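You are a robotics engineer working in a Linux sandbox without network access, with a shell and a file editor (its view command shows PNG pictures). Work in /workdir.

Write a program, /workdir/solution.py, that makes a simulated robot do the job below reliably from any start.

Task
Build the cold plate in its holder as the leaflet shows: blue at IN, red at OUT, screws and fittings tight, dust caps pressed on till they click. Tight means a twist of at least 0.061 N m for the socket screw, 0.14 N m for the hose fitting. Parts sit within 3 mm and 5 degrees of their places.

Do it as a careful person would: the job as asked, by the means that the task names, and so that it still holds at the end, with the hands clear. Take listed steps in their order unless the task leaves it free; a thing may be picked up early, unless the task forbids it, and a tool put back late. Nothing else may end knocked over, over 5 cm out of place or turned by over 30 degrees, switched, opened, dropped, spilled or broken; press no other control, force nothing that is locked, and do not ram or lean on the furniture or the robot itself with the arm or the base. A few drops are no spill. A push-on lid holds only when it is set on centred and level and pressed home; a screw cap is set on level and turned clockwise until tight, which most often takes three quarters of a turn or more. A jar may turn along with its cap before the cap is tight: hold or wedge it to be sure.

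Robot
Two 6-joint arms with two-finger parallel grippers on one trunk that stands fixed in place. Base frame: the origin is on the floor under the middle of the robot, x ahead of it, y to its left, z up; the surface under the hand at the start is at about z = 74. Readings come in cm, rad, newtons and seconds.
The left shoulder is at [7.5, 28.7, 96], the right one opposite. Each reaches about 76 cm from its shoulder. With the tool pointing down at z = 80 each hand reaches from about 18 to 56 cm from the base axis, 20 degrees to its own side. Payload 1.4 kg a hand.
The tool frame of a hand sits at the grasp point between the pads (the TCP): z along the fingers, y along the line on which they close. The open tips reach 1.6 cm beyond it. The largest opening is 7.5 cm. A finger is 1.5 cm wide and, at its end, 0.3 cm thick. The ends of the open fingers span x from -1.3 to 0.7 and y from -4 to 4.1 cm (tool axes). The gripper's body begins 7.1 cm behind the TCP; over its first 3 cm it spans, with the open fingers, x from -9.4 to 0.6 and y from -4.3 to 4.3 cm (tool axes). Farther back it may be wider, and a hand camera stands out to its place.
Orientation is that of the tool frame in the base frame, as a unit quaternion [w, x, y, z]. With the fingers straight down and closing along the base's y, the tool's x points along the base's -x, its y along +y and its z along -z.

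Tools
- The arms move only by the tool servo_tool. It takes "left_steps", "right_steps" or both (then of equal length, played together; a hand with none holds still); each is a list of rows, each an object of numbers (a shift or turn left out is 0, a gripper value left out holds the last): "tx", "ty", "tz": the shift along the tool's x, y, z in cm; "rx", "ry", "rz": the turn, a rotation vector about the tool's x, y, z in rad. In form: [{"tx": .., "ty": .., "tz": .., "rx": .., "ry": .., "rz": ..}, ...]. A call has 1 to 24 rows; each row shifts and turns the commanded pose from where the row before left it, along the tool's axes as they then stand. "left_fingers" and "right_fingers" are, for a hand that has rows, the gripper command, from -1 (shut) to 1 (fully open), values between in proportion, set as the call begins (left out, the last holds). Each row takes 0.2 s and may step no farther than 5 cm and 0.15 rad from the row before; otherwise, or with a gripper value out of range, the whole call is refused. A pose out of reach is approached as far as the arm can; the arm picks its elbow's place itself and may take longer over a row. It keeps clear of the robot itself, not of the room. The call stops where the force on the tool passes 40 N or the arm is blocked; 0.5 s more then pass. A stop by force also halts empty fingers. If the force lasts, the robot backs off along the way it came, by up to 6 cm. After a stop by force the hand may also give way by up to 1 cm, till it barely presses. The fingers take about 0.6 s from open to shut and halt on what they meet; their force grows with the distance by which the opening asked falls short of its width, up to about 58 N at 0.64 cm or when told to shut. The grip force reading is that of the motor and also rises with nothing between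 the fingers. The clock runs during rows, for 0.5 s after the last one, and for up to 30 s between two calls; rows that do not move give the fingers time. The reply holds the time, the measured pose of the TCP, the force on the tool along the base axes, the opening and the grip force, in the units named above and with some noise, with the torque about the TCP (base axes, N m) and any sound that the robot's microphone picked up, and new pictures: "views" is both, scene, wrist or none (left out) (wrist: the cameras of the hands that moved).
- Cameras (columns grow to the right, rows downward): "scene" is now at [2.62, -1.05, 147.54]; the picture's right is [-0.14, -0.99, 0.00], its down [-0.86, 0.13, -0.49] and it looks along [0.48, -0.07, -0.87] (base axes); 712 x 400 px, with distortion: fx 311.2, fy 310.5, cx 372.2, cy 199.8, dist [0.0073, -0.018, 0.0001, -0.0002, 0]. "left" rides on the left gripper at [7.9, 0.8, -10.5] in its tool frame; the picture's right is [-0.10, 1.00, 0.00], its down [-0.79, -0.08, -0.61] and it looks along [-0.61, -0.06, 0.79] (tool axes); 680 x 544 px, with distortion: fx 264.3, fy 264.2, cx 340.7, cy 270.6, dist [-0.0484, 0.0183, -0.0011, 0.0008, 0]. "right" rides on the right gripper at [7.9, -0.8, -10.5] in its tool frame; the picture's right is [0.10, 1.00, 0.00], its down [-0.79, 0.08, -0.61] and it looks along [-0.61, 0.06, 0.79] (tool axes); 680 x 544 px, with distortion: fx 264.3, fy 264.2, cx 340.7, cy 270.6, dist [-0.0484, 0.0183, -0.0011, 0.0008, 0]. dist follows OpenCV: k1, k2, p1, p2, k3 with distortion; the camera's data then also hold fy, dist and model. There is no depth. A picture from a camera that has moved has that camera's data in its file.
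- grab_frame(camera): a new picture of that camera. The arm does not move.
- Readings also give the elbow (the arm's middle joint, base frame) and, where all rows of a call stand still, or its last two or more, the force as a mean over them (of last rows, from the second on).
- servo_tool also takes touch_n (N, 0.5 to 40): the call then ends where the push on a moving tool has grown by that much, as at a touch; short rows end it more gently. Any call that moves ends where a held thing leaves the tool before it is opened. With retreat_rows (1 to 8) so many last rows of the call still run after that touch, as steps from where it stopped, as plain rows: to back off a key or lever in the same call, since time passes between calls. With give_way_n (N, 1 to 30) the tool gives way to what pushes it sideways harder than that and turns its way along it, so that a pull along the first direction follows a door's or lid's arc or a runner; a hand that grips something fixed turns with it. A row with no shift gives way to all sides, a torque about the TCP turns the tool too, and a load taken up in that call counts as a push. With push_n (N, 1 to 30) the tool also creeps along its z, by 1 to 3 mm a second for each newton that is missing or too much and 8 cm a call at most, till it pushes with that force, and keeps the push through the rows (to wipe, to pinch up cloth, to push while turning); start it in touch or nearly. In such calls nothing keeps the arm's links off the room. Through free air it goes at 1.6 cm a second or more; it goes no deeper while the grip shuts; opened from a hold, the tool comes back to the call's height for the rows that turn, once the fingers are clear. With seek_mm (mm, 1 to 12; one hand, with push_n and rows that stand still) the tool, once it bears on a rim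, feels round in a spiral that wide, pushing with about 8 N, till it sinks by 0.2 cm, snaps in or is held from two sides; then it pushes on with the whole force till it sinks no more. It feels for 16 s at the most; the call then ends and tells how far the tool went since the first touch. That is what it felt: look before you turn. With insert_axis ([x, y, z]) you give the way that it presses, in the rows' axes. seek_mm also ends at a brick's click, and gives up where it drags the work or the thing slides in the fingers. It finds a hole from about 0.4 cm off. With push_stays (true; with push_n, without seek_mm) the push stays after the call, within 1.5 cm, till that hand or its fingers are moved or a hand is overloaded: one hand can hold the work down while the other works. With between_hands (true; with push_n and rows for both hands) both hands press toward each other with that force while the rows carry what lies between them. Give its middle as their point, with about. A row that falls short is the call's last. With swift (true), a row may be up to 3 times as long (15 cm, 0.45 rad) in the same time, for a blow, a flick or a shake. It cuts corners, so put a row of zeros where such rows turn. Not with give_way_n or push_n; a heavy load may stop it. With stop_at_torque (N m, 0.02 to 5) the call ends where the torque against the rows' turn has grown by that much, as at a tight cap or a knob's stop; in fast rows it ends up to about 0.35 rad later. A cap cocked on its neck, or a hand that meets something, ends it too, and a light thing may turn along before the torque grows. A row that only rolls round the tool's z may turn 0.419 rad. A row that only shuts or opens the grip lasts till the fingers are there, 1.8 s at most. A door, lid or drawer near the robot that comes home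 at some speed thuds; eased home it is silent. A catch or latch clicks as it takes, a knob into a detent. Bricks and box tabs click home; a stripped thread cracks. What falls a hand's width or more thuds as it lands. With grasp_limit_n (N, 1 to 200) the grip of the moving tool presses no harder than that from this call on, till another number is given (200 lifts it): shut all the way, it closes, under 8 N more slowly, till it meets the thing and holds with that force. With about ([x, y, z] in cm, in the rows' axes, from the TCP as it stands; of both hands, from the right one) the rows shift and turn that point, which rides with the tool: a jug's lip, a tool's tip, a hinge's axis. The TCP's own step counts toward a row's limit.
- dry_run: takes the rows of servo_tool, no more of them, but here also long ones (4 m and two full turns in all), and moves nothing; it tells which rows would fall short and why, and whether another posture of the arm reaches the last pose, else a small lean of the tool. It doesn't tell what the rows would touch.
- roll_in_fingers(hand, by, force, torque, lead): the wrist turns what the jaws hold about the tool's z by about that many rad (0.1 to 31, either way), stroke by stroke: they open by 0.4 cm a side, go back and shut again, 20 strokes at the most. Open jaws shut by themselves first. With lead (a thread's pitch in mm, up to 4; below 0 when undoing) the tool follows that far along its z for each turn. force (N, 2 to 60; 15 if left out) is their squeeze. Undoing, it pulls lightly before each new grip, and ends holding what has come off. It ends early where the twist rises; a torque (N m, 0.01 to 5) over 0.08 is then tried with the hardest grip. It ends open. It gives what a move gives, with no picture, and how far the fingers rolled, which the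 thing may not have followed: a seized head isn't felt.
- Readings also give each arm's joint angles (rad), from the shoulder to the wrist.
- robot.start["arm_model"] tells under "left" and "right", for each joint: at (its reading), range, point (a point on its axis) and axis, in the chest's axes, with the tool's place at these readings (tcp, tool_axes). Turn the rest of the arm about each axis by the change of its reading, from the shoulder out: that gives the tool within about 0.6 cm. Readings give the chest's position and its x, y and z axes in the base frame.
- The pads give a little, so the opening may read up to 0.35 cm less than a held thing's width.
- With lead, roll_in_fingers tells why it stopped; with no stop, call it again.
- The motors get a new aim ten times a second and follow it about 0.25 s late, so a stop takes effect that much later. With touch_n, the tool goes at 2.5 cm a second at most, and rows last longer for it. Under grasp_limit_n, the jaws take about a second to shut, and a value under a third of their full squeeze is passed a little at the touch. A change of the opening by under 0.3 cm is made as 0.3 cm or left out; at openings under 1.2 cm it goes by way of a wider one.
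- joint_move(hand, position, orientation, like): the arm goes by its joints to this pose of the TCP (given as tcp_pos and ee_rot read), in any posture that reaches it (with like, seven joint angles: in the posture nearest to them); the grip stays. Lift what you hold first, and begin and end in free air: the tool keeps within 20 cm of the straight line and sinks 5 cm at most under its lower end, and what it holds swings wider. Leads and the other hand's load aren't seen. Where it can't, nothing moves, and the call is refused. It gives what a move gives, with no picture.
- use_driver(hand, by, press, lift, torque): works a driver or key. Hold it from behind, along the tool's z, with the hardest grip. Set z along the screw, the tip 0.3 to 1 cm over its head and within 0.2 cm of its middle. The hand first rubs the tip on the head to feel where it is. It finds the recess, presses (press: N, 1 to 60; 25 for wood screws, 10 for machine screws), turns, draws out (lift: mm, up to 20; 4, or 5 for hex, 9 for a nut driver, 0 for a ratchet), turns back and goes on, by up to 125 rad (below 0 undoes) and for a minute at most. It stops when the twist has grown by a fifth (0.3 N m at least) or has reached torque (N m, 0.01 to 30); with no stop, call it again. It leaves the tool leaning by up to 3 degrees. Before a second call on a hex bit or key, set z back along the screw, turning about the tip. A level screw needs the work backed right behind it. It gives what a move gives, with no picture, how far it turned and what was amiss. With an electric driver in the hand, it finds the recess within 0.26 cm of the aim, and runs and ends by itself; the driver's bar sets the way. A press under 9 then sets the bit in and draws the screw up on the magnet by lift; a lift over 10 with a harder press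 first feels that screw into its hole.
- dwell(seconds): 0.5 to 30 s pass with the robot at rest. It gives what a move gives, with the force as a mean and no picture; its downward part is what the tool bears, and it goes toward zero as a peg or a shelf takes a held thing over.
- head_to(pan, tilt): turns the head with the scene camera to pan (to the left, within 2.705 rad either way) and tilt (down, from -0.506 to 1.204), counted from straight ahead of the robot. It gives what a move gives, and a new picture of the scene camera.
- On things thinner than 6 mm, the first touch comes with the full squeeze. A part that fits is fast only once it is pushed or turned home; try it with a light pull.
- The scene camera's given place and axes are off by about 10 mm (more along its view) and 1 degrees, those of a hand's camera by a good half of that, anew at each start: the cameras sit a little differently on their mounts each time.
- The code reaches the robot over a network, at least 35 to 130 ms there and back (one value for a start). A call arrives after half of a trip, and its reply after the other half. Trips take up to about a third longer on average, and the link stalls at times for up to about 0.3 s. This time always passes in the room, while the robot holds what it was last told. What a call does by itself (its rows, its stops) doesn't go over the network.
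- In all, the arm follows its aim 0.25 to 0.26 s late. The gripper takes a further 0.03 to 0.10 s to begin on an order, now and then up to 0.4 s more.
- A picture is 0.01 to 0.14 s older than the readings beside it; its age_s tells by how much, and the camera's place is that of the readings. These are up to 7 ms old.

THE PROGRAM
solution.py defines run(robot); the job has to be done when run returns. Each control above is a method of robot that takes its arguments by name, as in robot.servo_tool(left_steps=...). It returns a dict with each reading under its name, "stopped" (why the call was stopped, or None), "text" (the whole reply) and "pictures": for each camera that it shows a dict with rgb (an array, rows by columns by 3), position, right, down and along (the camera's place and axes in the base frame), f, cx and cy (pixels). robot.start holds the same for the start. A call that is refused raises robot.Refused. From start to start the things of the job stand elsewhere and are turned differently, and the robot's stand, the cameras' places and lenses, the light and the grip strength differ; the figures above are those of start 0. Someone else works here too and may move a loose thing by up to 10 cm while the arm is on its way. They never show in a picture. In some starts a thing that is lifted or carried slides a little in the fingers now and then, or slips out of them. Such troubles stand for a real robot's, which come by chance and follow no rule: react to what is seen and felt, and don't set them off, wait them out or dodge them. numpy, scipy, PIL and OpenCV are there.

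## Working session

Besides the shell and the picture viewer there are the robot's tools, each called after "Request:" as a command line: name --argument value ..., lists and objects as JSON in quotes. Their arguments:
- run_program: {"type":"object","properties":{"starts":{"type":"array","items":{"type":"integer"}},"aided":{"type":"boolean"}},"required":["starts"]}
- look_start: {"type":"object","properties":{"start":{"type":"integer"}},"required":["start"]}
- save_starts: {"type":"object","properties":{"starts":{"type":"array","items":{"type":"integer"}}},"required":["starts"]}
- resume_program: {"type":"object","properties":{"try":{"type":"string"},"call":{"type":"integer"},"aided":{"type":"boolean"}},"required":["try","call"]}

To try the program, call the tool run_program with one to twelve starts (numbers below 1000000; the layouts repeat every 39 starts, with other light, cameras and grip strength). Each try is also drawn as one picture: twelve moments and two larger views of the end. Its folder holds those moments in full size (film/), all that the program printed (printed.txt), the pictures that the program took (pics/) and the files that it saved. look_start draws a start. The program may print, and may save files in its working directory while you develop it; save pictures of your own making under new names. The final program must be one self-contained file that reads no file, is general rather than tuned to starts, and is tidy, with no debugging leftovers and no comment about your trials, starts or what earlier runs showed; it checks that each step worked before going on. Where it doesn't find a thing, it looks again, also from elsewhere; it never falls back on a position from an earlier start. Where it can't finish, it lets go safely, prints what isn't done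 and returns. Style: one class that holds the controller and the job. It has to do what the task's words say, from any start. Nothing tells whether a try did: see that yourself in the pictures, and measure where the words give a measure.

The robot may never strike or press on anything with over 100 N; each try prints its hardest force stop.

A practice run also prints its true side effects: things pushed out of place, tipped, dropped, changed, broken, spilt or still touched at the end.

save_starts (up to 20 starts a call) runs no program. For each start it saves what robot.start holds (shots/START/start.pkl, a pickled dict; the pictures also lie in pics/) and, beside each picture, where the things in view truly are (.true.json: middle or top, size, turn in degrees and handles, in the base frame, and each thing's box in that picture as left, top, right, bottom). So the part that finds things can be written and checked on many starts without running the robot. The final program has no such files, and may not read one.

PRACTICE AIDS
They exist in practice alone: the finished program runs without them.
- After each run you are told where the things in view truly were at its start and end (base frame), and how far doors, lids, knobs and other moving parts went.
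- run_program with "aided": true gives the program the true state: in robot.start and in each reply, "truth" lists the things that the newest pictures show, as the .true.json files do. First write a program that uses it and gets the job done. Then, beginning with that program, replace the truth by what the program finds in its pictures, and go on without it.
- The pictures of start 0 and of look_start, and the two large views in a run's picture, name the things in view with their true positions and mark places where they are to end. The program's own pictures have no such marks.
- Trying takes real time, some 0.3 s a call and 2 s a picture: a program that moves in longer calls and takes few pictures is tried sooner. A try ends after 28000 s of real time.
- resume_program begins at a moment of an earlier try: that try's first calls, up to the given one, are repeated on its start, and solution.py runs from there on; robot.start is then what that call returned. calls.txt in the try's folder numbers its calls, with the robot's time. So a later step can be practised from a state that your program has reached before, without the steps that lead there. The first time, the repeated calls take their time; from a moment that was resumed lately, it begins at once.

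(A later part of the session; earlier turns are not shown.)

```bash
cd /workdir && wc -l src/*.py dev/*.py
```

```text
    10 src/00_head.py
   208 src/10_geometry.py
   230 src/20_vision.py
   243 src/30_parts.py
   208 src/40_motion.py
   187 src/50_sight.py
    86 src/55_survey.py
   169 src/60_handling.py
    12 dev/build.py
    80 dev/dev.py
    20 dev/e1.py
    17 dev/e10.py
    21 dev/e11.py
    18 dev/e12.py
    13 dev/e13.py
    22 dev/e2.py
    26 dev/e3.py
    16 dev/e4.py
    22 dev/e5.py
    12 dev/e6.py
    22 dev/e7.py
    21 dev/e8.py
     9 dev/e9.py
    20 dev/ed.py
    19 dev/kfit.py
    40 dev/kfit2.py
    41 dev/kfit3.py
    21 dev/kin.py
    33 dev/lib0.py
    38 dev/lib1.py
    16 dev/mont.py
    13 dev/o2.py
    62 dev/off.py
    37 dev/pl.py
    13 dev/sv.py
    13 dev/sv_all.py
    13 dev/tab.py
  2051 total
```

```bash
cd /workdir && cat src/00_head.py src/10_geometry.py src/20_vision.py
```

```text
"""Builds the cold plate in its holder with two soft arms and their hand cameras."""

import itertools
import math
from types import SimpleNamespace

import cv2
import numpy as np
from scipy.spatial.transform import Rotation

# ----------------------------------------------------------------------------------------------
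# Poses (4 x 4, cm) and the arms' kinematics
# ----------------------------------------------------------------------------------------------

HANDS = ("left", "right")
SIDE = {"left": 1.0, "right": -1.0}
OTHER = {"left": "right", "right": "left"}
EX, EY, EZ = np.eye(3)
DOWN = np.diag([-1.0, 1.0, -1.0])
UPPER_ARM, FOREARM, FOREARM_BEND = 26.4, math.hypot(24.5, 6.0), math.atan2(6.0, 24.5)
WRIST_TO_TCP = np.array([4.4, 0.0, 16.63])
JOINT_LOW = np.array([-1.6, -0.9, 0.42, -1.40, 0.18, -1.92])
JOINT_HIGH = np.array([1.6, 1.9, 2.85, 1.40, 2.96, 1.92])
CAMERA = np.array([7.9, 0.0, -10.5])
PINCH = np.array([0.0, 0.0, 1.2])
TABLE = 74.0


def unit(v):
    v = np.asarray(v, float)
    return v / np.maximum(np.linalg.norm(v, axis=-1, keepdims=True), 1e-12)


def norm(v):
    return np.linalg.norm(v, axis=-1)


def rot(vector):
    return cv2.Rodrigues(np.asarray(vector, float))[0]


def rotvec(matrix):
    return Rotation.from_matrix(matrix).as_rotvec()


def pose(position=(0.0, 0.0, 0.0), rotation=np.eye(3)):
    T = np.eye(4)
    T[:3, :3], T[:3, 3] = rotation, position
    return T


def inverse(T):
    return pose(-T[:3, :3].T @ T[:3, 3], T[:3, :3].T)


def apply(T, points):
    return np.asarray(points, float) @ T[:3, :3].T + T[:3, 3]


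def shifted(T, shift):
    return pose(T[:3, 3] + shift, T[:3, :3])


def nudged(T, step):
    """T shifted by step[:3] and turned about its own origin by step[3:], both in outer axes."""
    return pose(T[:3, 3] + step[:3], rot(step[3:]) @ T[:3, :3])


def offset(A, B):
    """The step that nudges pose A into pose B."""
    return np.r_[B[:3, 3] - A[:3, 3], rotvec(B[:3, :3] @ A[:3, :3].T)]


def turned_about(T, point, vector):
    R = rot(vector)
    return pose(point + R @ (T[:3, 3] - point), R @ T[:3, :3])


def flat(x, y, z, yaw):
    return pose((x, y, z), rot(EZ * yaw))


def yaw_of(v):
    return math.atan2(v[1], v[0])


def wrap(angle, period=2 * math.pi):
    return (angle + period / 2) % period - period / 2


def attitude(heading, lean):
    """Tool axes with the fingers leaning out of the vertical toward the heading, jaws level."""
    return rot(EZ * heading) @ DOWN @ rot(-EY * lean)


def lever(arm):
    """Carries a step of a pose over to a point that lies by arm from the pose's origin."""
    M = np.eye(6)
    M[:3, 3:] = ((0, arm[2], -arm[1]), (-arm[2], 0, arm[0]), (arm[1], -arm[0], 0))
    return M


def arm_chain(hand, q):
    """Points on the six joint axes, the axes, the tool pose and the links' turns at joint angles q."""
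    s = SIDE[hand]
    links = ((6, 30 * s, 96), (2, 0, 0), (0, 0, UPPER_ARM), (24.5, 0, 6), (0, 0, -7.4), (0, 0, 0))
    turns = q - np.array([0, 0, 1, 1, 1, 0]) * math.pi / 2
    p, R, points, axes, frames = np.zeros(3), np.eye(3), [], [], []
    for link, axis, turn in zip(links, (-s * EZ, EY, EY, EY, s * EX, s * EZ), turns):
        p = p + R @ link
        points.append(p)
        axes.append(R @ axis)
        frames.append(R)
        R = R @ rot(axis * turn)
    R = R @ DOWN
    return np.array(points), np.array(axes), pose(p + R @ WRIST_TO_TCP, R), frames


def forward(hand, q):
    return arm_chain(hand, q)[2]


def jacobian(hand, q):
    points, axes, T, _ = arm_chain(hand, q)
    return np.vstack([np.cross(axes, T[:3, 3] - points).T, axes.T])


def joints_for(hand, T):
    """Joint angles for one tool pose or many; out of reach, the elbow's angle falls below its range."""
    s, R = SIDE[hand], T[..., :3, :3]
    x, y, z = np.moveaxis(T[..., :3, 3] - R @ WRIST_TO_TCP - (6, 30 * s, 96), -1, 0)
    swing = np.arctan2(y, x)
    cos, sin = np.cos(swing)[..., None], np.sin(swing)[..., None]
    ahead, aside = cos * R[..., 0, :] + sin * R[..., 1, :], cos * R[..., 1, :] - sin * R[..., 0, :]
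    pitch = np.arctan2(-ahead[..., 2], -R[..., 2, 2])
    r, z = np.hypot(x, y) - 2 + 7.4 * np.sin(pitch), z + 7.4 * np.cos(pitch)
    c = (r * r + z * z - UPPER_ARM ** 2 - FOREARM ** 2) / (2 * UPPER_ARM * FOREARM)
    bend = np.arccos(np.clip(c, -1, 1)) - np.maximum(c - 1, 0)
    shoulder = np.arctan2(r, z) - np.arctan2(FOREARM * np.sin(bend), UPPER_ARM + FOREARM * np.cos(bend))
    elbow = bend + FOREARM_BEND
    return np.stack([-s * swing, shoulder, elbow, pitch + math.pi - shoulder - elbow,
                     np.arccos(np.clip(-s * aside[..., 2], -1, 1)), s * np.arctan2(-aside[..., 0], aside[..., 1])], -1)


def joint_room(q):
    """How far the joint nearest to an end of its working range is from that end (rad)."""
    return np.minimum(q - JOINT_LOW, JOINT_HIGH - q).min(-1)


# What sets the true tool apart from the one that is read: the joints' zeros, the place and tilt of
# each link, the wrist's flex, and last the camera's seat on its mount.
ERROR_SPREAD = np.r_[[0.01] * 3, [0.04] * 3, 2.5, 2.5, 0.5, [0.012] * 3, ([0.08] * 3 + [0.0014] * 3) * 5,
                     [0.005] * 3, [0.7] * 3, [0.008] * 3]
ERROR_MEAN = np.r_[np.zeros(42), -0.002, -0.006, 0, np.zeros(6)]


def true_tool(hand, q, errors):
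    """The true tool pose at the joint readings q, and its steps per change of each error."""
    points, axes, T, frames = arm_chain(hand, q + errors[:6])
    levers = [lever(T[:3, 3] - p) for p in points]
    J = np.array([M[:, 3:] @ axis for M, axis in zip(levers, axes)]).T
    load = 0.06 * np.cross(points - apply(T, (-4.2, 0, -9)), axes)[:, 2]
    links = [np.hstack([M[:, :3] @ R, M[:, 3:] @ R]) for M, R in zip(levers, frames)]
    slopes = np.hstack([J, *links, (J * load)[:, 3:], np.zeros((6, 6))])
    return nudged(T, slopes[:, 6:] @ errors[6:]), slopes


def camera_mount(hand, errors):
    """The pose of a hand's camera in its tool frame."""
    tilted = np.array([[0, -0.791, -0.612], [1, 0, 0], [0, -0.612, 0.791]])
    drawn = pose(CAMERA + EY * 0.8 * SIDE[hand], rot(EZ * 0.098 * SIDE[hand]) @ rot(rotvec(tilted)))
    return nudged(drawn, errors[-6:])


ROBOT_BOXES = [(pose((0, 0, 70)), (15.2, 40, 20.5)), (pose((0, 0, 120)), (6, 8, 40)),
               (pose((6, 30, 100)), (8, 7, 10)), (pose((6, -30, 100)), (8, 7, 10))]
TIP_BALLS, FINGER_BALLS = 12, 22


def hand_balls(hand, opening):
    """Balls (x, y, z, radius) in the tool frame that outline the gripper; the fingers come first."""
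    finger = ((0.57, 0.0, 1.55, 0), (0.57, 0.28, 1.55, 0), (-0.6, 0.0, 1.55, 0), (-0.6, 0.28, 1.55, 0),
              (0.32, 0.25, 0.5, 0.25), (-1.55, 0.25, 0, 0.25), (0.2, 0.4, -0.6, 0.37), (0.1, 0.5, -1.7, 0.47),
              (-0.2, 0.85, -3.2, 0.77), (-0.5, 1.2, -4.7, 1.07), (-2.85, 0.4, -1.6, 0.35), (-4.4, 0.6, -3.4, 0.45),
              (-6.6, 0.7, -5.1, 0.8), (-8.6, 0.8, -5.8, 0.9))
    balls = [(x, s * (opening / 2 + y), z, r) for x, y, z, r in finger for s in (1, -1)]
    balls += [(x, y, -8.6, 1.7) for x in (-7.9, -4.4, -0.9) for y in (-3.2, 0, 3.2)]
    balls += [(-4.4, 0, z, 3.6) for z in (-12, -16.6)]
    balls += [(x, y + 0.8 * SIDE[hand], z, 0.6) for y in (-1.7, 0, 1.7)
              for x, z in ((9.3, -10.7), (9.3, -12.8), (6.8, -11.6), (3.5, -11.5))]
    return np.array(balls)


def arm_balls(hand, q):
    """Balls in the base frame that outline the wrist's motors and the forearm."""
    points, axes, _, _ = arm_chain(hand, q)
    outward = SIDE[hand] * axes[4]
    centres = [points[4] + 3.5 * outward, points[4] + 7.5 * outward, points[3] + 4 * outward]
    centres += [points[3] + k * (points[2] - points[3]) for k in (0, 0.25, 0.5)]
    return np.c_[centres, np.full(len(centres), 4.0)]


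def box_gaps(balls, frames, halves):
    """The gap between each box (its pose and half sizes) and each ball."""
    beyond = np.abs((balls[None, :, :3] - frames[:, None, :3, 3]) @ frames[:, :3, :3]) - halves[:, None]
    return norm(np.maximum(beyond, 0)) + np.minimum(beyond.max(2), 0) - balls[:, 3]


def obstructed(eye, points, boxes):
    """Tells for each point if a box stands between it and the eye."""
    frames, halves = np.array([b[0] for b in boxes]), np.array([b[1] for b in boxes])[:, None] - 0.03
    start = (eye - frames[:, None, :3, 3]) @ frames[:, :3, :3]
    way = (points - eye) @ frames[:, :3, :3] + 1e-9
    a, b = (-halves - start) / way, (halves - start) / way
    enter, leave = np.minimum(a, b).max(2), np.maximum(a, b).min(2)
    return np.any((enter < leave) & (leave > 0) & (enter < 0.98), 0)


# ----------------------------------------------------------------------------------------------
# Cameras, and fitting the edges of a known shape to pictures
# ----------------------------------------------------------------------------------------------

# Colour directions in which the inside of an edge differs from its outside; ANY takes any change.
ANY = (0.0, 0.0, 0.0)
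DARK = (-0.58, -0.58, -0.58)
BRIGHT = (0.58, 0.58, 0.58)
YELLOW = (0.7, 0.7, -1.0)
RED = (1.0, -1.0, 0.0)
BLUE = (-1.0, 0.0, 1.0)
GREEN = (-1.0, 1.0, 0.0)
BORDER = 80
RESTING = (0.5, 0.5, 0.1, 0.015, 0.015, 0.2)


def make_view(picture, T=None):
    """A picture made ready for measuring, taken from pose T or else from where its data say."""
    if T is None:
        T = pose(picture["position"], rot(rotvec(np.array([picture[k] for k in ("right", "down", "along")]).T)))
    image = np.asarray(picture["rgb"], np.float32) / 200
    smooth = cv2.GaussianBlur(image, (0, 0), 0.8)
    slopes = [np.pad(cv2.Sobel(smooth, -1, dx, 1 - dx, scale=0.35), ((BORDER,) * 2, (BORDER,) * 2, (0, 0)))
              for dx in (1, 0)]
    hidden = np.pad(np.zeros(np.subtract(image.shape[:2], 8), np.uint8), 4, constant_values=255)
    return SimpleNamespace(T=T, image=image, slopes=slopes, hidden=hidden, f=np.array([picture["f"], picture["fy"]]),
                           c=np.array([picture["cx"], picture["cy"]]), dist=np.array(picture["dist"], float))


def project(view, points):
    X = (np.asarray(points, float) - view.T[:3, 3]) @ view.T[:3, :3]
    depth = np.maximum(X[..., 2], 1e-3)
    x, y = X[..., 0] / depth, X[..., 1] / depth
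    k1, k2, p1, p2, _ = view.dist
    r = np.minimum(x * x + y * y, 3.2)
    gain = 1 + r * (k1 + r * k2)
    u = x * gain + 2 * p1 * x * y + p2 * (r + 2 * x * x)
    v = y * gain + 2 * p2 * x * y + p1 * (r + 2 * y * y)
    return np.clip(np.stack([u, v], -1) * view.f + view.c, -9999, 9999)


def rays(view, pixels):
    K = np.array([[view.f[0], 0, view.c[0]], [0, view.f[1], view.c[1]], [0, 0, 1]])
    xy = cv2.undistortPoints(np.asarray(pixels, float).reshape(-1, 1, 2), K, view.dist)[:, 0]
    return unit(np.c_[xy, np.ones(len(xy))] @ view.T[:3, :3].T)


def sample(image, pixels, outside=0):
    pixels = np.asarray(pixels, np.float32)
    if not pixels.size:
        return np.zeros((0, *image.shape[2:]))
    grid = pixels if pixels.ndim == 3 else pixels[None]
    values = cv2.remap(image, grid[..., 0], grid[..., 1], cv2.INTER_LINEAR, borderValue=(outside,) * 3)
    return values if pixels.ndim == 3 else values[0]


def colour_cue(image, hues):
    """How much each pixel shows a hue of that range (degrees); with no range, how sharply the grey changes there."""
    hue, saturation, value = cv2.split(cv2.cvtColor(cv2.GaussianBlur(image, (0, 0), 0.8), cv2.COLOR_RGB2HSV))
    vivid = np.clip((saturation * value / (value + 0.1) - 0.08) / 0.2, 0, 1)
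    if hues:
        return vivid * ((hue - hues[0]) % 360 < hues[1] - hues[0])
    relief = cv2.morphologyEx(value, cv2.MORPH_GRADIENT, np.ones((5, 5)))
    return np.clip((relief - 0.08) / 0.25, 0, 1) * (1 - cv2.dilate(vivid, np.ones((7, 7))))


def edge(points, tangents, outward, tint):
    """Edge samples, one a row: place, direction, a vector toward the outside, colour direction."""
    return np.hstack(np.broadcast_arrays(points, tangents, outward, np.asarray(tint, float)))


def line_edge(a, b, outward, tint, spacing=0.2, trim=0.12):
    a, b = np.asarray(a, float), np.asarray(b, float)
    length = norm(b - a)
    count = max(1, round((length - 2 * trim) / spacing))
    along = trim + (np.arange(count) + 0.5) / count * (length - 2 * trim)
    return edge(a + along[:, None] * unit(b - a), unit(b - a), outward, tint)


def ring_edge(centre, radius, tint, count=16):
    angles = (np.arange(count) + 0.5) * 2 * math.pi / count
    out = np.c_[np.cos(angles), np.sin(angles), np.zeros(count)]
    return edge(np.asarray(centre, float) + radius * out, np.cross(EZ, out), out, tint)


def sides(half):
    """The four sides of a rectangle: outward direction and both ends."""
    for n, t, a, b in ((EX, EY, *half), (-EX, EY, *half), (EY, EX, *half[::-1]), (-EY, EX, *half[::-1])):
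        yield n, n * a - t * b, n * a + t * b


def patch_edge(centre, half, tint, spacing=0.2):
    return np.vstack([line_edge(a + centre, b + centre, n, tint, spacing) for n, a, b in sides(half)])


def edges_in_picture(view, T, edges):
    """Each edge sample's place, pixel, directions along and outward, and outward pixels per cm of shift."""
    R = T[:3, :3]
    points = apply(T, edges[:, :3])
    across = unit(np.cross(points - view.T[:3, 3], edges[:, 3:6] @ R.T))
    across *= np.sign(np.sum(across * (edges[:, 6:9] @ R.T), 1))[:, None]
    pixels = project(view, points)
    along = unit(project(view, points + 0.01 * edges[:, 3:6] @ R.T) - pixels)
    normal = along[:, ::-1] * (1, -1)
    gain = np.sum(normal * (project(view, points + 0.01 * across) - pixels), 1, keepdims=True) / 0.01
    return points, pixels, along, normal * np.sign(gain), across * np.abs(gain)


def measure_edges(view, T, edges, reach):
    """Looks across each projected edge sample for the picture's edge.

    Gives the samples' pixel shifts per step of the pose, the shifts found, and the edges' contrast.
    """
    points, pixels, along, normal, slope = edges_in_picture(view, T, edges)
    seen = sample(view.hidden, pixels, 255) == 0
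    if not seen.any():
        return np.zeros((0, 6)), np.zeros(0), np.zeros(0), seen
    rows = np.hstack([slope, np.cross(points - T[:3, 3], slope)])[seen]
    steps = np.arange(-2 * reach - 3, 2 * reach + 4) / 2
    strip = pixels[seen, None] + normal[seen, None] * steps[:, None]
    profile = sum(sample(view.image, strip + k * along[seen, None]) for k in (-1, 0, 1)) / 3
    change = profile[:, :-4] - profile[:, 4:]
    tint = edges[seen, None, 9:]
    contrast = np.where(np.any(tint, 2), np.sum(change * tint, 2), norm(change))
    before, here, after = contrast[:, :-2], contrast[:, 1:-1], contrast[:, 2:]
    steps = steps[3:-3]
    peaks = np.where((here >= before) & (here > after), np.maximum(here, 0), 0)
    best = (np.arange(len(rows)), np.argmax(peaks * np.exp(-(steps / reach) ** 2), 1))
    curve = np.minimum(before[best] - 2 * here[best] + after[best], -1e-6)
    shift = steps[best[1]] + np.clip(0.25 * (before[best] - after[best]) / curve, -0.25, 0.25)
    return rows, shift, peaks[best], seen


def fit_pose(views, T, outline, spread, reaches=(6, 3, 2), basis=np.eye(6)):
    """Refines pose T of a shape against the views.

    outline(eye) gives the shape's edges as seen from a point in its own frame. The pose may change
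    along the columns of basis, by about spread each.
    """
    start, belief = T, np.diag(1 / np.square(spread))
    reduce = np.linalg.pinv(basis)
    for reach in reaches:
        found = [measure_edges(v, T, outline(apply(inverse(T), v.T[:3, 3])), reach) for v in views]
        rows, shift, contrast = (np.concatenate([f[k] for f in found]) for k in range(3))
        rows, trust = rows @ basis, np.clip(contrast / 0.1 - 0.15, 0, 1)
        moved, step = reduce @ offset(start, T), np.zeros(basis.shape[1])
        for scale in np.geomspace(reach, max(0.5, reach / 6), 5):
            weight = trust / (1 + ((shift - rows @ step) / scale) ** 2) ** 2 / max(3 * scale, 2) ** 2
            info = rows.T @ (rows * weight[:, None])
            step = np.linalg.solve(info + belief, rows.T @ (weight * shift) - belief @ moved)
        T = nudged(T, basis @ step)
    match = trust * np.exp(-0.5 * ((shift - rows @ step) / 0.8) ** 2)
    return SimpleNamespace(T=T, info=info, count=len(match), score=float(match.sum() / max(len(match), 25)))


def sweep(view, guesses, outline, radius):
    """Slides the outline of each guessed pose over the picture, by up to radius cm.

    Gives pairs of a guess and the pose it slid to, the best match first.
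    """
    eye, matches = view.T[:3, 3], []
    for T in guesses:
        depth = (T[:3, 3] - eye) @ view.T[:3, 2]
        edges = outline(apply(inverse(T), eye))
        edges = edges[::len(edges) // 120 + 1]
        _, pixels, _, normal, _ = edges_in_picture(view, T, edges)
        seen = sample(view.hidden, pixels, 255) == 0
        if depth < 3 or seen.sum() < 6:
            continue
        reach = min(int(radius * view.f[0] / depth) + 1, BORDER)
        total = np.zeros((2 * reach + 1, 2 * reach + 1), np.float32)
        for (u, v), n, tint in zip(np.rint(pixels[seen]).astype(int) + BORDER, normal[seen].tolist(), edges[seen, 9:]):
            window = np.s_[v - reach:v + reach + 1, u - reach:u + reach + 1]
            change = view.slopes[0][window] * -n[0] - view.slopes[1][window] * n[1]
            contrast = np.maximum(change @ tint.astype(np.float32), 0) if tint.any() else norm(change)
            total += contrast / (contrast + 0.15)
        _, best, _, (u, v) = cv2.minMaxLoc(total)
        shift = view.T[:3, :2] @ ((u - reach, v - reach) / view.f) * depth
        matches.append((best / (seen.sum() + 8), T, shifted(T, shift)))
    return [match[1:] for match in sorted(matches, key=lambda match: -match[0])]


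def on_level(eye, point, height):
    """Where the line from the eye through the point is at that height."""
    return eye + (point - eye) * ((height - eye[2]) / (point[..., 2:] - eye[2]))


def best_fit(views, guesses, shape, radius, spread, basis=np.eye(6), outline_at=None):
    """The best fit of a shape to the views, from guesses that may be so many cm off along the level.

    outline_at(T) gives the shape's outline less what is hidden at that pose.
    """
    fits = [SimpleNamespace(T=guesses[0], score=0.0, count=0, sign=0.0)]
    for view in views:
        for guess, T in sweep(view, guesses, shape.outline, radius)[:6]:
            centre, level = (apply(S, EZ * shape.height / 2) for S in (T, guess))
            if unit(centre - view.T[:3, 3])[2] < -0.5:
                T = shifted(T, on_level(view.T[:3, 3], centre, level[2]) - centre)
            outline = outline_at(T) if outline_at else shape.outline
            fit = fit_pose(views, T, outline, spread, (6, 3, 2, 2), basis)
            if len(views) > 1:
                singles = [fit_pose([v], fit.T, outline, (0.07,) * 3, (3, 2), np.eye(6)[:, :3]) for v in views]
                fit.score = sum(one.score * one.count for one in singles) / max(sum(one.count for one in singles), 1)
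            fit.sign = np.mean([shape.telltale(v, fit.T) for v in views]) if shape.telltale else 0.0
            fits.append(fit)
    return max(fits, key=lambda fit: fit.score + 0.2 * fit.sign)


def turned_outline(profile, eye, spacing=0.1):
    """Visible edges of a body of revolution about z; a profile row is z0, r0, z1, r1, colour direction."""
    bearing, distance = yaw_of(eye), max(math.hypot(eye[0], eye[1]), 1e-6)
    edges = []
    for k, (z0, r0, z1, r1, tint) in enumerate(profile):
        grazing = (r0 + (r1 - r0) * (eye[2] - z0) / (z1 - z0)) / distance
        for sign in (1, -1) if abs(grazing) < 0.95 else ():
            out = rot(EZ * (bearing + sign * math.acos(grazing)))[:, 0]
            edges.append(line_edge(r0 * out + z0 * EZ, r1 * out + z1 * EZ, out, tint, spacing, 0.04))
        for z, r, end in ((z0, r0, -1), (z1, r1, 1)):
            if 0 <= k + end < len(profile) and profile[k + end][2 - end] > r - 0.1:
                continue
            rim = ring_edge(z * EZ, r, tint, 24)
            wall_shows = rim[:, 6:8] @ eye[:2] / distance > grazing
            edges.append(rim[wall_shows != (end * (eye[2] - z) > 0)])
    edges = np.vstack(edges)
    path = edges[:, None, :3] + unit(eye - edges[:, None, :3]) * np.arange(0.1, 3, 0.1)[:, None]
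    heights = np.ravel([(row[0] + 0.01, row[2] - 0.01) for row in profile])
    radii = np.interp(path[..., 2], heights, np.ravel([(row[1], row[3]) for row in profile]), 0, 0)
    return edges[np.all(norm(path[..., :2]) > radii - 0.02, 1)]
```

```bash
cd /workdir && cat src/30_parts.py
```

```text
# ----------------------------------------------------------------------------------------------
# The things on the bench. Each has its origin in the middle of its underside and z up when fitted.
# ----------------------------------------------------------------------------------------------

PLATE = (5.6, 2.8)
HOLDER_HEIGHT, BASE_HEIGHT, GASKET_HEIGHT, MANIFOLD_HEIGHT, FIN_HEIGHT = 0.8, 0.75, 0.2, 1.6, 1.25
POCKET_DEPTH, PIN_HEIGHT = 0.25, 1.0
SCREW_HOLES = [(x, y) for x, y in ((4.8, 2.0), (-4.8, -2.0), (4.8, -2.0), (-4.8, 2.0))]
PORTS = {"blue": -2.4, "red": 2.4}
TINTS = {"blue": BLUE, "red": RED}
HUES = {"blue": (200, 250), "red": (340, 370)}
PARTS = {"gasket": 1, "manifold": 1, "base": 1, "fin": 2, "blue fitting": 1, "red fitting": 1, "blue cap": 1, "red cap": 1,
         "screw": 4}


def finger_outline(opening):
    lines = (((0.57, 0.285, 1.4), (0.57, 0.726, -1.1), EY), ((0.57, 0.861, -1.5), (0.57, 2.197, -4.7), EY),
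             ((-0.585, 0.008, 1.4), (-1.77, 0.012, 0.1), -EY), ((-1.77, 0.012, 0.1), (-3.12, 0.1, -1.4), -EY),
             ((-3.12, 0.1, -1.4), (-4.73, 0.218, -3.1), -EY), ((0.5, 0.05, 1.55), (0.5, 0.25, 1.55), EZ))
    return np.vstack([line_edge((a + EY * opening / 2) * mirror, (b + EY * opening / 2) * mirror, out * mirror, DARK, 0.08, 0)
                      for a, b, out in lines for mirror in ((1, 1, 1), (1, -1, 1))])


def gripper_hulls(opening):
    """Convex pieces of the gripper, as corner points in the tool frame."""
    cuts = ((1.55, -0.6, 0, 0.28), (0.1, -1.8, 0, 0.52), (-1.4, -3.15, 0.1, 0.85), (-3.1, -4.8, 0.2, 1.55),
            (-5, -9.4, 0.2, 2.4), (-7.1, -9.4, 0, 3))
    hulls = [[(x, s * (opening / 2 + y), z) for z, back, inner, outer in pair for x in (back, 0.57) for y in (inner, outer)]
             for pair in itertools.pairwise(cuts) for s in (1, -1)]
    return hulls + [list(itertools.product((-9.4, 0.6), (-5, 5), (-6.3, -10)))]


def holder_outline(eye):
    top = HOLDER_HEIGHT
    edges = [patch_edge((0, 0, top - 0.14), (5.23, 8.22), YELLOW), patch_edge((-4.31, 2.4, top), (0.615, 1.4), BLUE),
             patch_edge((-4.31, -2.4, top), (0.615, 1.4), RED)]
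    return np.vstack(edges + [ring_edge((x, y, top + 0.18), 0.125, DARK, 8) for x in (4.5, -4.5) for y in (7.5, -7.5)])


def leaflet_outline(eye):
    """The board leans back from the front edge of its foot; the foot's other edges show from behind."""
    board = np.array([(-9.65, 21, 0), (-9.65, -21, 0), (4.4, -21, 26.3), (4.4, 21, 26.3)])
    edges = [line_edge(a, b, unit(a + b - 2 * board.mean(0)), BRIGHT if eye[0] < 0 else ANY, 1)
             for a, b in zip(board, np.roll(board, -1, 0))]
    foot = [line_edge(a, b, n, BRIGHT, 1) for n, a, b in sides((9.65, 21)) if n[0] >= 0]
    return np.vstack(edges if eye[0] < 0 else edges[1:] + foot)


def hole_edges(height, radius, tint):
    return [ring_edge((x, y, height), radius, tint, 12) for x, y in SCREW_HOLES]


def base_outline(eye):
    edges = [patch_edge(BASE_HEIGHT * EZ, PLATE, ANY)] + hole_edges(BASE_HEIGHT, 0.21, DARK)
    for x, (n, a, b) in itertools.product((2.1, -2.1), sides((1.62, 1.32))):
        centre = np.array([x, 0, BASE_HEIGHT])
        if unit(eye - centre) @ n < -0.4:
            edges.append(line_edge(a + centre, b + centre, n, DARK))
    return np.vstack(edges)


def fin_outline(eye):
    edges = [patch_edge(FIN_HEIGHT * EZ, (1.6, 1.3), ANY, 0.12)]
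    for n, a, b in sides((1.6, 1.3)):
        if (eye - a) @ n > 0:
            edges.append(line_edge(a + 0.03 * EZ, b + 0.03 * EZ, n, ANY))
            for corner, out in ((a, a - b), (b, b - a)):
                if (eye - corner) @ out < 0:
                    edges.append(line_edge(corner, corner + FIN_HEIGHT * EZ, unit(corner), ANY))
    return np.vstack(edges)


def gasket_outline(eye):
    """Where an outer wall of the gasket shows, the green ends at that wall's foot."""
    hollow = np.negative(GREEN)
    outer = patch_edge(GASKET_HEIGHT * EZ, PLATE, GREEN)
    outer[np.sum((eye - outer[:, :3]) * outer[:, 6:9], 1) > 0, 2] = 0.03
    holes = hole_edges(GASKET_HEIGHT, 0.26, hollow) + [ring_edge((x, 0, GASKET_HEIGHT), 0.21, hollow, 12) for x in (4.9, -4.9)]
    return np.vstack(holes + [outer, patch_edge(GASKET_HEIGHT * EZ, (3.95, 1.46), hollow)])


def manifold_outline(eye):
    top = MANIFOLD_HEIGHT
    edges = hole_edges(top, 0.25, DARK) + [ring_edge((x, 0, top), 0.19, DARK, 12) for x in (4.9, -4.9)]
    edges += [line_edge(a + top * EZ, b + top * EZ, n, ANY if (eye - a) @ n > 0 else DARK) for n, a, b in sides(PLATE)]
    for colour, x in PORTS.items():
        edges += [ring_edge((x, 0, top + 0.02), 1.52, TINTS[colour], 24), ring_edge((x, 0, top), 0.65, DARK),
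                  ring_edge((x, 0, top + 0.02), 1.11, np.negative(TINTS[colour]), 24)]
    return np.vstack(edges)


def brightness(view, T, points):
    return sample(view.image, project(view, apply(T, points))).max(1)


def screw_telltale(view, T):
    """From -1 to 1, how well the picture bears out the way round that a screw lies: its head shines."""
    head, tip = (np.percentile(brightness(view, T, box_hulls([block((0.3, 0.3), z + 0.4, foot=z)], 0)[0]), 90) for z in (2.25, 0.1))
    return np.clip(3 * (head - tip) / (head + tip + 0.05), -1, 1)


def cap_telltale(view, T):
    """From -1 to 1, how well the picture bears out the way round that a cap lies: its mouth is dark."""
    facing = unit(apply(inverse(T), view.T[:3, 3]) - EZ)[2]
    inner, rim = (np.median(brightness(view, T, ring_edge(2 * EZ * (facing > 0), r, ANY)[:, :3])) for r in (0.2, 0.56))
    return np.clip(8 * (inner / (rim + 0.01) - 0.8), -1, 1) * np.clip(2.5 * facing, -1, 1) ** 3


def block(half, height, centre=(0, 0), foot=0.0):
    return pose((*centre, (foot + height) / 2)), (*half, (height - foot) / 2)


def box_hulls(boxes, margin):
    lattice = np.array(list(itertools.product((1, 0.5, 0, -0.5, -1), repeat=3)))
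    return [apply(frame, lattice * np.add(half, margin)) for frame, half in boxes]


def flat_shape(outline, half, height, *extras, **handling):
    return SimpleNamespace(outline=outline, half=half, height=height, profile=None, telltale=None,
                           boxes=[block(half, height), *extras], **handling)


def turned_shape(*profile, **handling):
    return SimpleNamespace(outline=lambda eye: turned_outline(profile, eye), height=profile[-1][2], profile=profile,
                           half=(max(row[1] for row in profile),) * 2,
                           boxes=[block((0.9 * max(r0, r1),) * 2, z1, foot=z0) for z0, r0, z1, r1, _ in profile], **handling)


# Handling: the squeeze (N); how high the fingertips are on the standing part; where along its axis they
# take the lying part, the best place first; its tilt and its middle's height at rest on its side.
SHAPES = {
    "holder": flat_shape(holder_outline, (5.2, 8.2), HOLDER_HEIGHT,
                         *(block((0.55, 0.6), HOLDER_HEIGHT + 0.55, (x, y)) for x in (2.65, -2.65) for y in (5.4, -5.4))),
    "leaflet": SimpleNamespace(outline=leaflet_outline, half=(9.65, 21), height=0, profile=None, telltale=None, boxes=[
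        block((9.65, 21), 0.3), (pose((-2.6, 0, 13.2), rot(0.49 * EY)), (0.8, 21.5, 15.5)),
        (pose((1.6, 0, 8), rot(-0.4 * EY)), (4.5, 15, 13))]),
    "base": flat_shape(base_outline, PLATE, BASE_HEIGHT,
                       *(block((0.2, 0.2), BASE_HEIGHT + PIN_HEIGHT, (x, 0)) for x in (4.9, -4.9)),
                       hues=(10, 44), squeeze=50, tips=0.08),
    "fin": flat_shape(fin_outline, (1.6, 1.3), FIN_HEIGHT, hues=(10, 44), squeeze=12, tips=0.42),
    "gasket": flat_shape(gasket_outline, PLATE, GASKET_HEIGHT, hues=(100, 160), squeeze=6, tips=-0.3),
    "manifold": flat_shape(manifold_outline, PLATE, MANIFOLD_HEIGHT, hues=(200, 370), squeeze=40, tips=0.3),
    "screw": turned_shape((0, 0.17, 0.1, 0.25, ANY), (0.1, 0.25, 2.2, 0.25, ANY), (2.2, 0.425, 2.7, 0.425, ANY),
                          hues=None, telltale=screw_telltale, squeeze=30, tips=1.95, waists=(2.45, 1.4, 0.6),
                          rest=1.49, side_height=0.33),
    **{f"{colour} fitting": turned_shape((0, 0.62, 0.45, 0.62, ANY), (0.45, 1.09, 1.5, 1.09, tint), (1.5, 0.45, 3.2, 0.45, ANY),
                                         hues=HUES[colour], telltale=None, squeeze=30, tips=1.9, waists=(2.55, 1.0),
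                                         rest=math.pi / 2, side_height=1.09)
       for colour, tint in TINTS.items()},
    **{f"{colour} cap": turned_shape((0, 0.7, 1.85, 0.7, tint), (1.85, 0.7, 2.0, 0.55, tint),
                                     hues=HUES[colour], telltale=cap_telltale, squeeze=15, tips=0.9, waists=(1.45,),
                                     rest=math.pi / 2, side_height=0.7)
       for colour, tint in TINTS.items()},
}


# What is bolted to the bench round the holder: the gasket's stand, two racks and the driver in its block.
FIXTURES = [block((3.3, 0.45), 1.7, (-12, y)) for y in (15, 21)] + [
    box for centre, (x, y), height in (((-12, 18), (1.6, 4.5), 1.2), ((-5, -18), (1.7, 4.25), 1.15),
                                       ((-13, -18), (1.3, 5.8), 1.65), ((-3.5, -32), (1.9, 1.9), 13.6))
    for box in (block((x, y), height, centre), block((x, y + 1.3), 0.2, centre))]
RACK_HOLES = [(-13, -18 + y) for y in (-4.5, -1.5, 1.5, 4.5)] + [(-5, -16), (-5, -20)]
GASKET_STAND, BENCH_EDGE = 1.7, -21.5
# Of these things only some pieces have colours like a part's.
COLOURED = {"holder": [block((0.6, 3.8), 0.9, (-4.3, 0))], "fixtures": FIXTURES[-2:], "screw": []}


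def make_thing(kind, T, boxes=None):
    """A thing on the bench; the mark makes each one equal to itself alone."""
    shape = SHAPES.get(kind)
    return SimpleNamespace(mark=object(), kind=kind, T=T, shape=shape, boxes=boxes or shape.boxes, fitted=False)


def middle(thing):
    return apply(thing.T, EZ * thing.shape.height / 2)


def standing(thing):
    return thing.T[2, 2] > 0.9


def lying(centre, heading, tilt, height):
    """The pose of a turned part round that centre, its top tipped by tilt toward the heading."""
    return pose(centre, rot(EZ * heading) @ rot(EY * tilt)) @ pose(-EZ * height / 2)


def grip_pose(point, tip_height, heading, lean):
    """The tool pose with the pinch over the point and the fingers' lowest corner at that height."""
    R = attitude(heading, lean)
    pinch = R @ (np.clip(0.6 * lean, -0.45, 0.35), 0, 1.25)
    drop = 1.55 * math.cos(lean) + 0.58 * abs(math.sin(lean))
    return pose((point[0] - pinch[0], point[1] - pinch[1], tip_height + drop), R)


def grip_ways(thing):
    """The ways to take a thing as it lies. Those with a flaw will only do for laying it elsewhere."""
    T, shape = thing.T, thing.shape
    if shape.profile:
        widths = [2 * next(r for _, r, top, _, _ in shape.profile if top > z) for z in shape.waists]
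        if standing(thing):
            point = apply(T, EZ * shape.waists[0])
            return [SimpleNamespace(point=point, tips=point[2] + shape.tips - shape.waists[0], heading=heading,
                                    width=widths[0], flaw=0, skew=0) for heading in np.arange(-2.4, 2.5, 0.3)]
        along = yaw_of(T[:3, 2])
        floor = T[2, 3] + min(z * T[2, 2] - r * norm(T[2, :2]) for row in shape.profile for z, r in (row[:2], row[2:4]))
        holds = [(apply(T, EZ * z), 0, width, 0.2 * k) for k, (z, width) in enumerate(zip(shape.waists, widths))]
        holds = [(point, max(point[2] - depth, floor), turn, width, flaw + 2 * (0.55 - depth)) for depth in (0.55, 0.2)
                 for point, turn, width, flaw in holds + [(middle(thing), 1, shape.height, 0.6)]]
    else:
        along, tips = yaw_of(T[:3, 0]), T[2, 3] + shape.tips
        holds = [(T[:3, 3], tips, turn, 2 * shape.half[1 - turn], 0) for turn in (0, 1) if shape.half[1 - turn] < 3]
    return [SimpleNamespace(point=point, tips=tips, heading=along + (turn + back) * math.pi / 2 + skew, width=width,
                            flaw=flaw + 6 * abs(skew), skew=abs(skew))
            for point, tips, turn, width, flaw in holds for back in (0, 2) for skew in (0, 0.18, -0.18, 0.36, -0.36)]


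def resting_poses(thing):
    """The poses in which a thing stays put on the table, at the base frame's origin."""
    shape = thing.shape
    if not shape.profile:
        return [pose(TABLE * EZ)]
    on_side = lying((TABLE + shape.side_height) * EZ, 0, shape.rest, shape.height)
    return [on_side] if thing.kind == "screw" or not standing(thing) else [pose(TABLE * EZ), on_side]


def likely_poses(kind, spot, floor):
    """The poses, all ways round, in which a part may be found with its middle over a spot on the bench."""
    shape, (x, y) = SHAPES[kind], spot[:2]
    if not shape.profile:
        return [flat(x, y, z, turn) for z in [floor] + [TABLE + GASKET_STAND] * (kind == "gasket")
                for turn in np.arange(0, 6.28 if kind == "manifold" else 3.14, 0.131)]
    ways = [(shape.rest, shape.side_height)] + [(1.97, 1.0), (1.2, 1.4), (0.8, 1.5)] * ("fitting" in kind)
    return [pose((x, y, floor + 0.35))] + [lying((x, y, floor + z), turn, tilt, shape.height)
                                           for tilt, z in ways for turn in np.arange(0, 6.28, 0.2095)]


def squared_up(thing, grasp):
    """The pose that a thing takes in the tool frame as the jaws close on it from that one."""
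    across = grasp[1, :3] * (1, 1, 0) if thing.shape.profile and abs(grasp[1, 2]) < 0.7 else np.round(grasp[1, :3])
    grasp = turned_about(grasp, PINCH, np.cross(grasp[:3, :3] @ unit(across), EY))
    return shifted(grasp, -EY * apply(grasp, EZ * thing.shape.height / 2))
```

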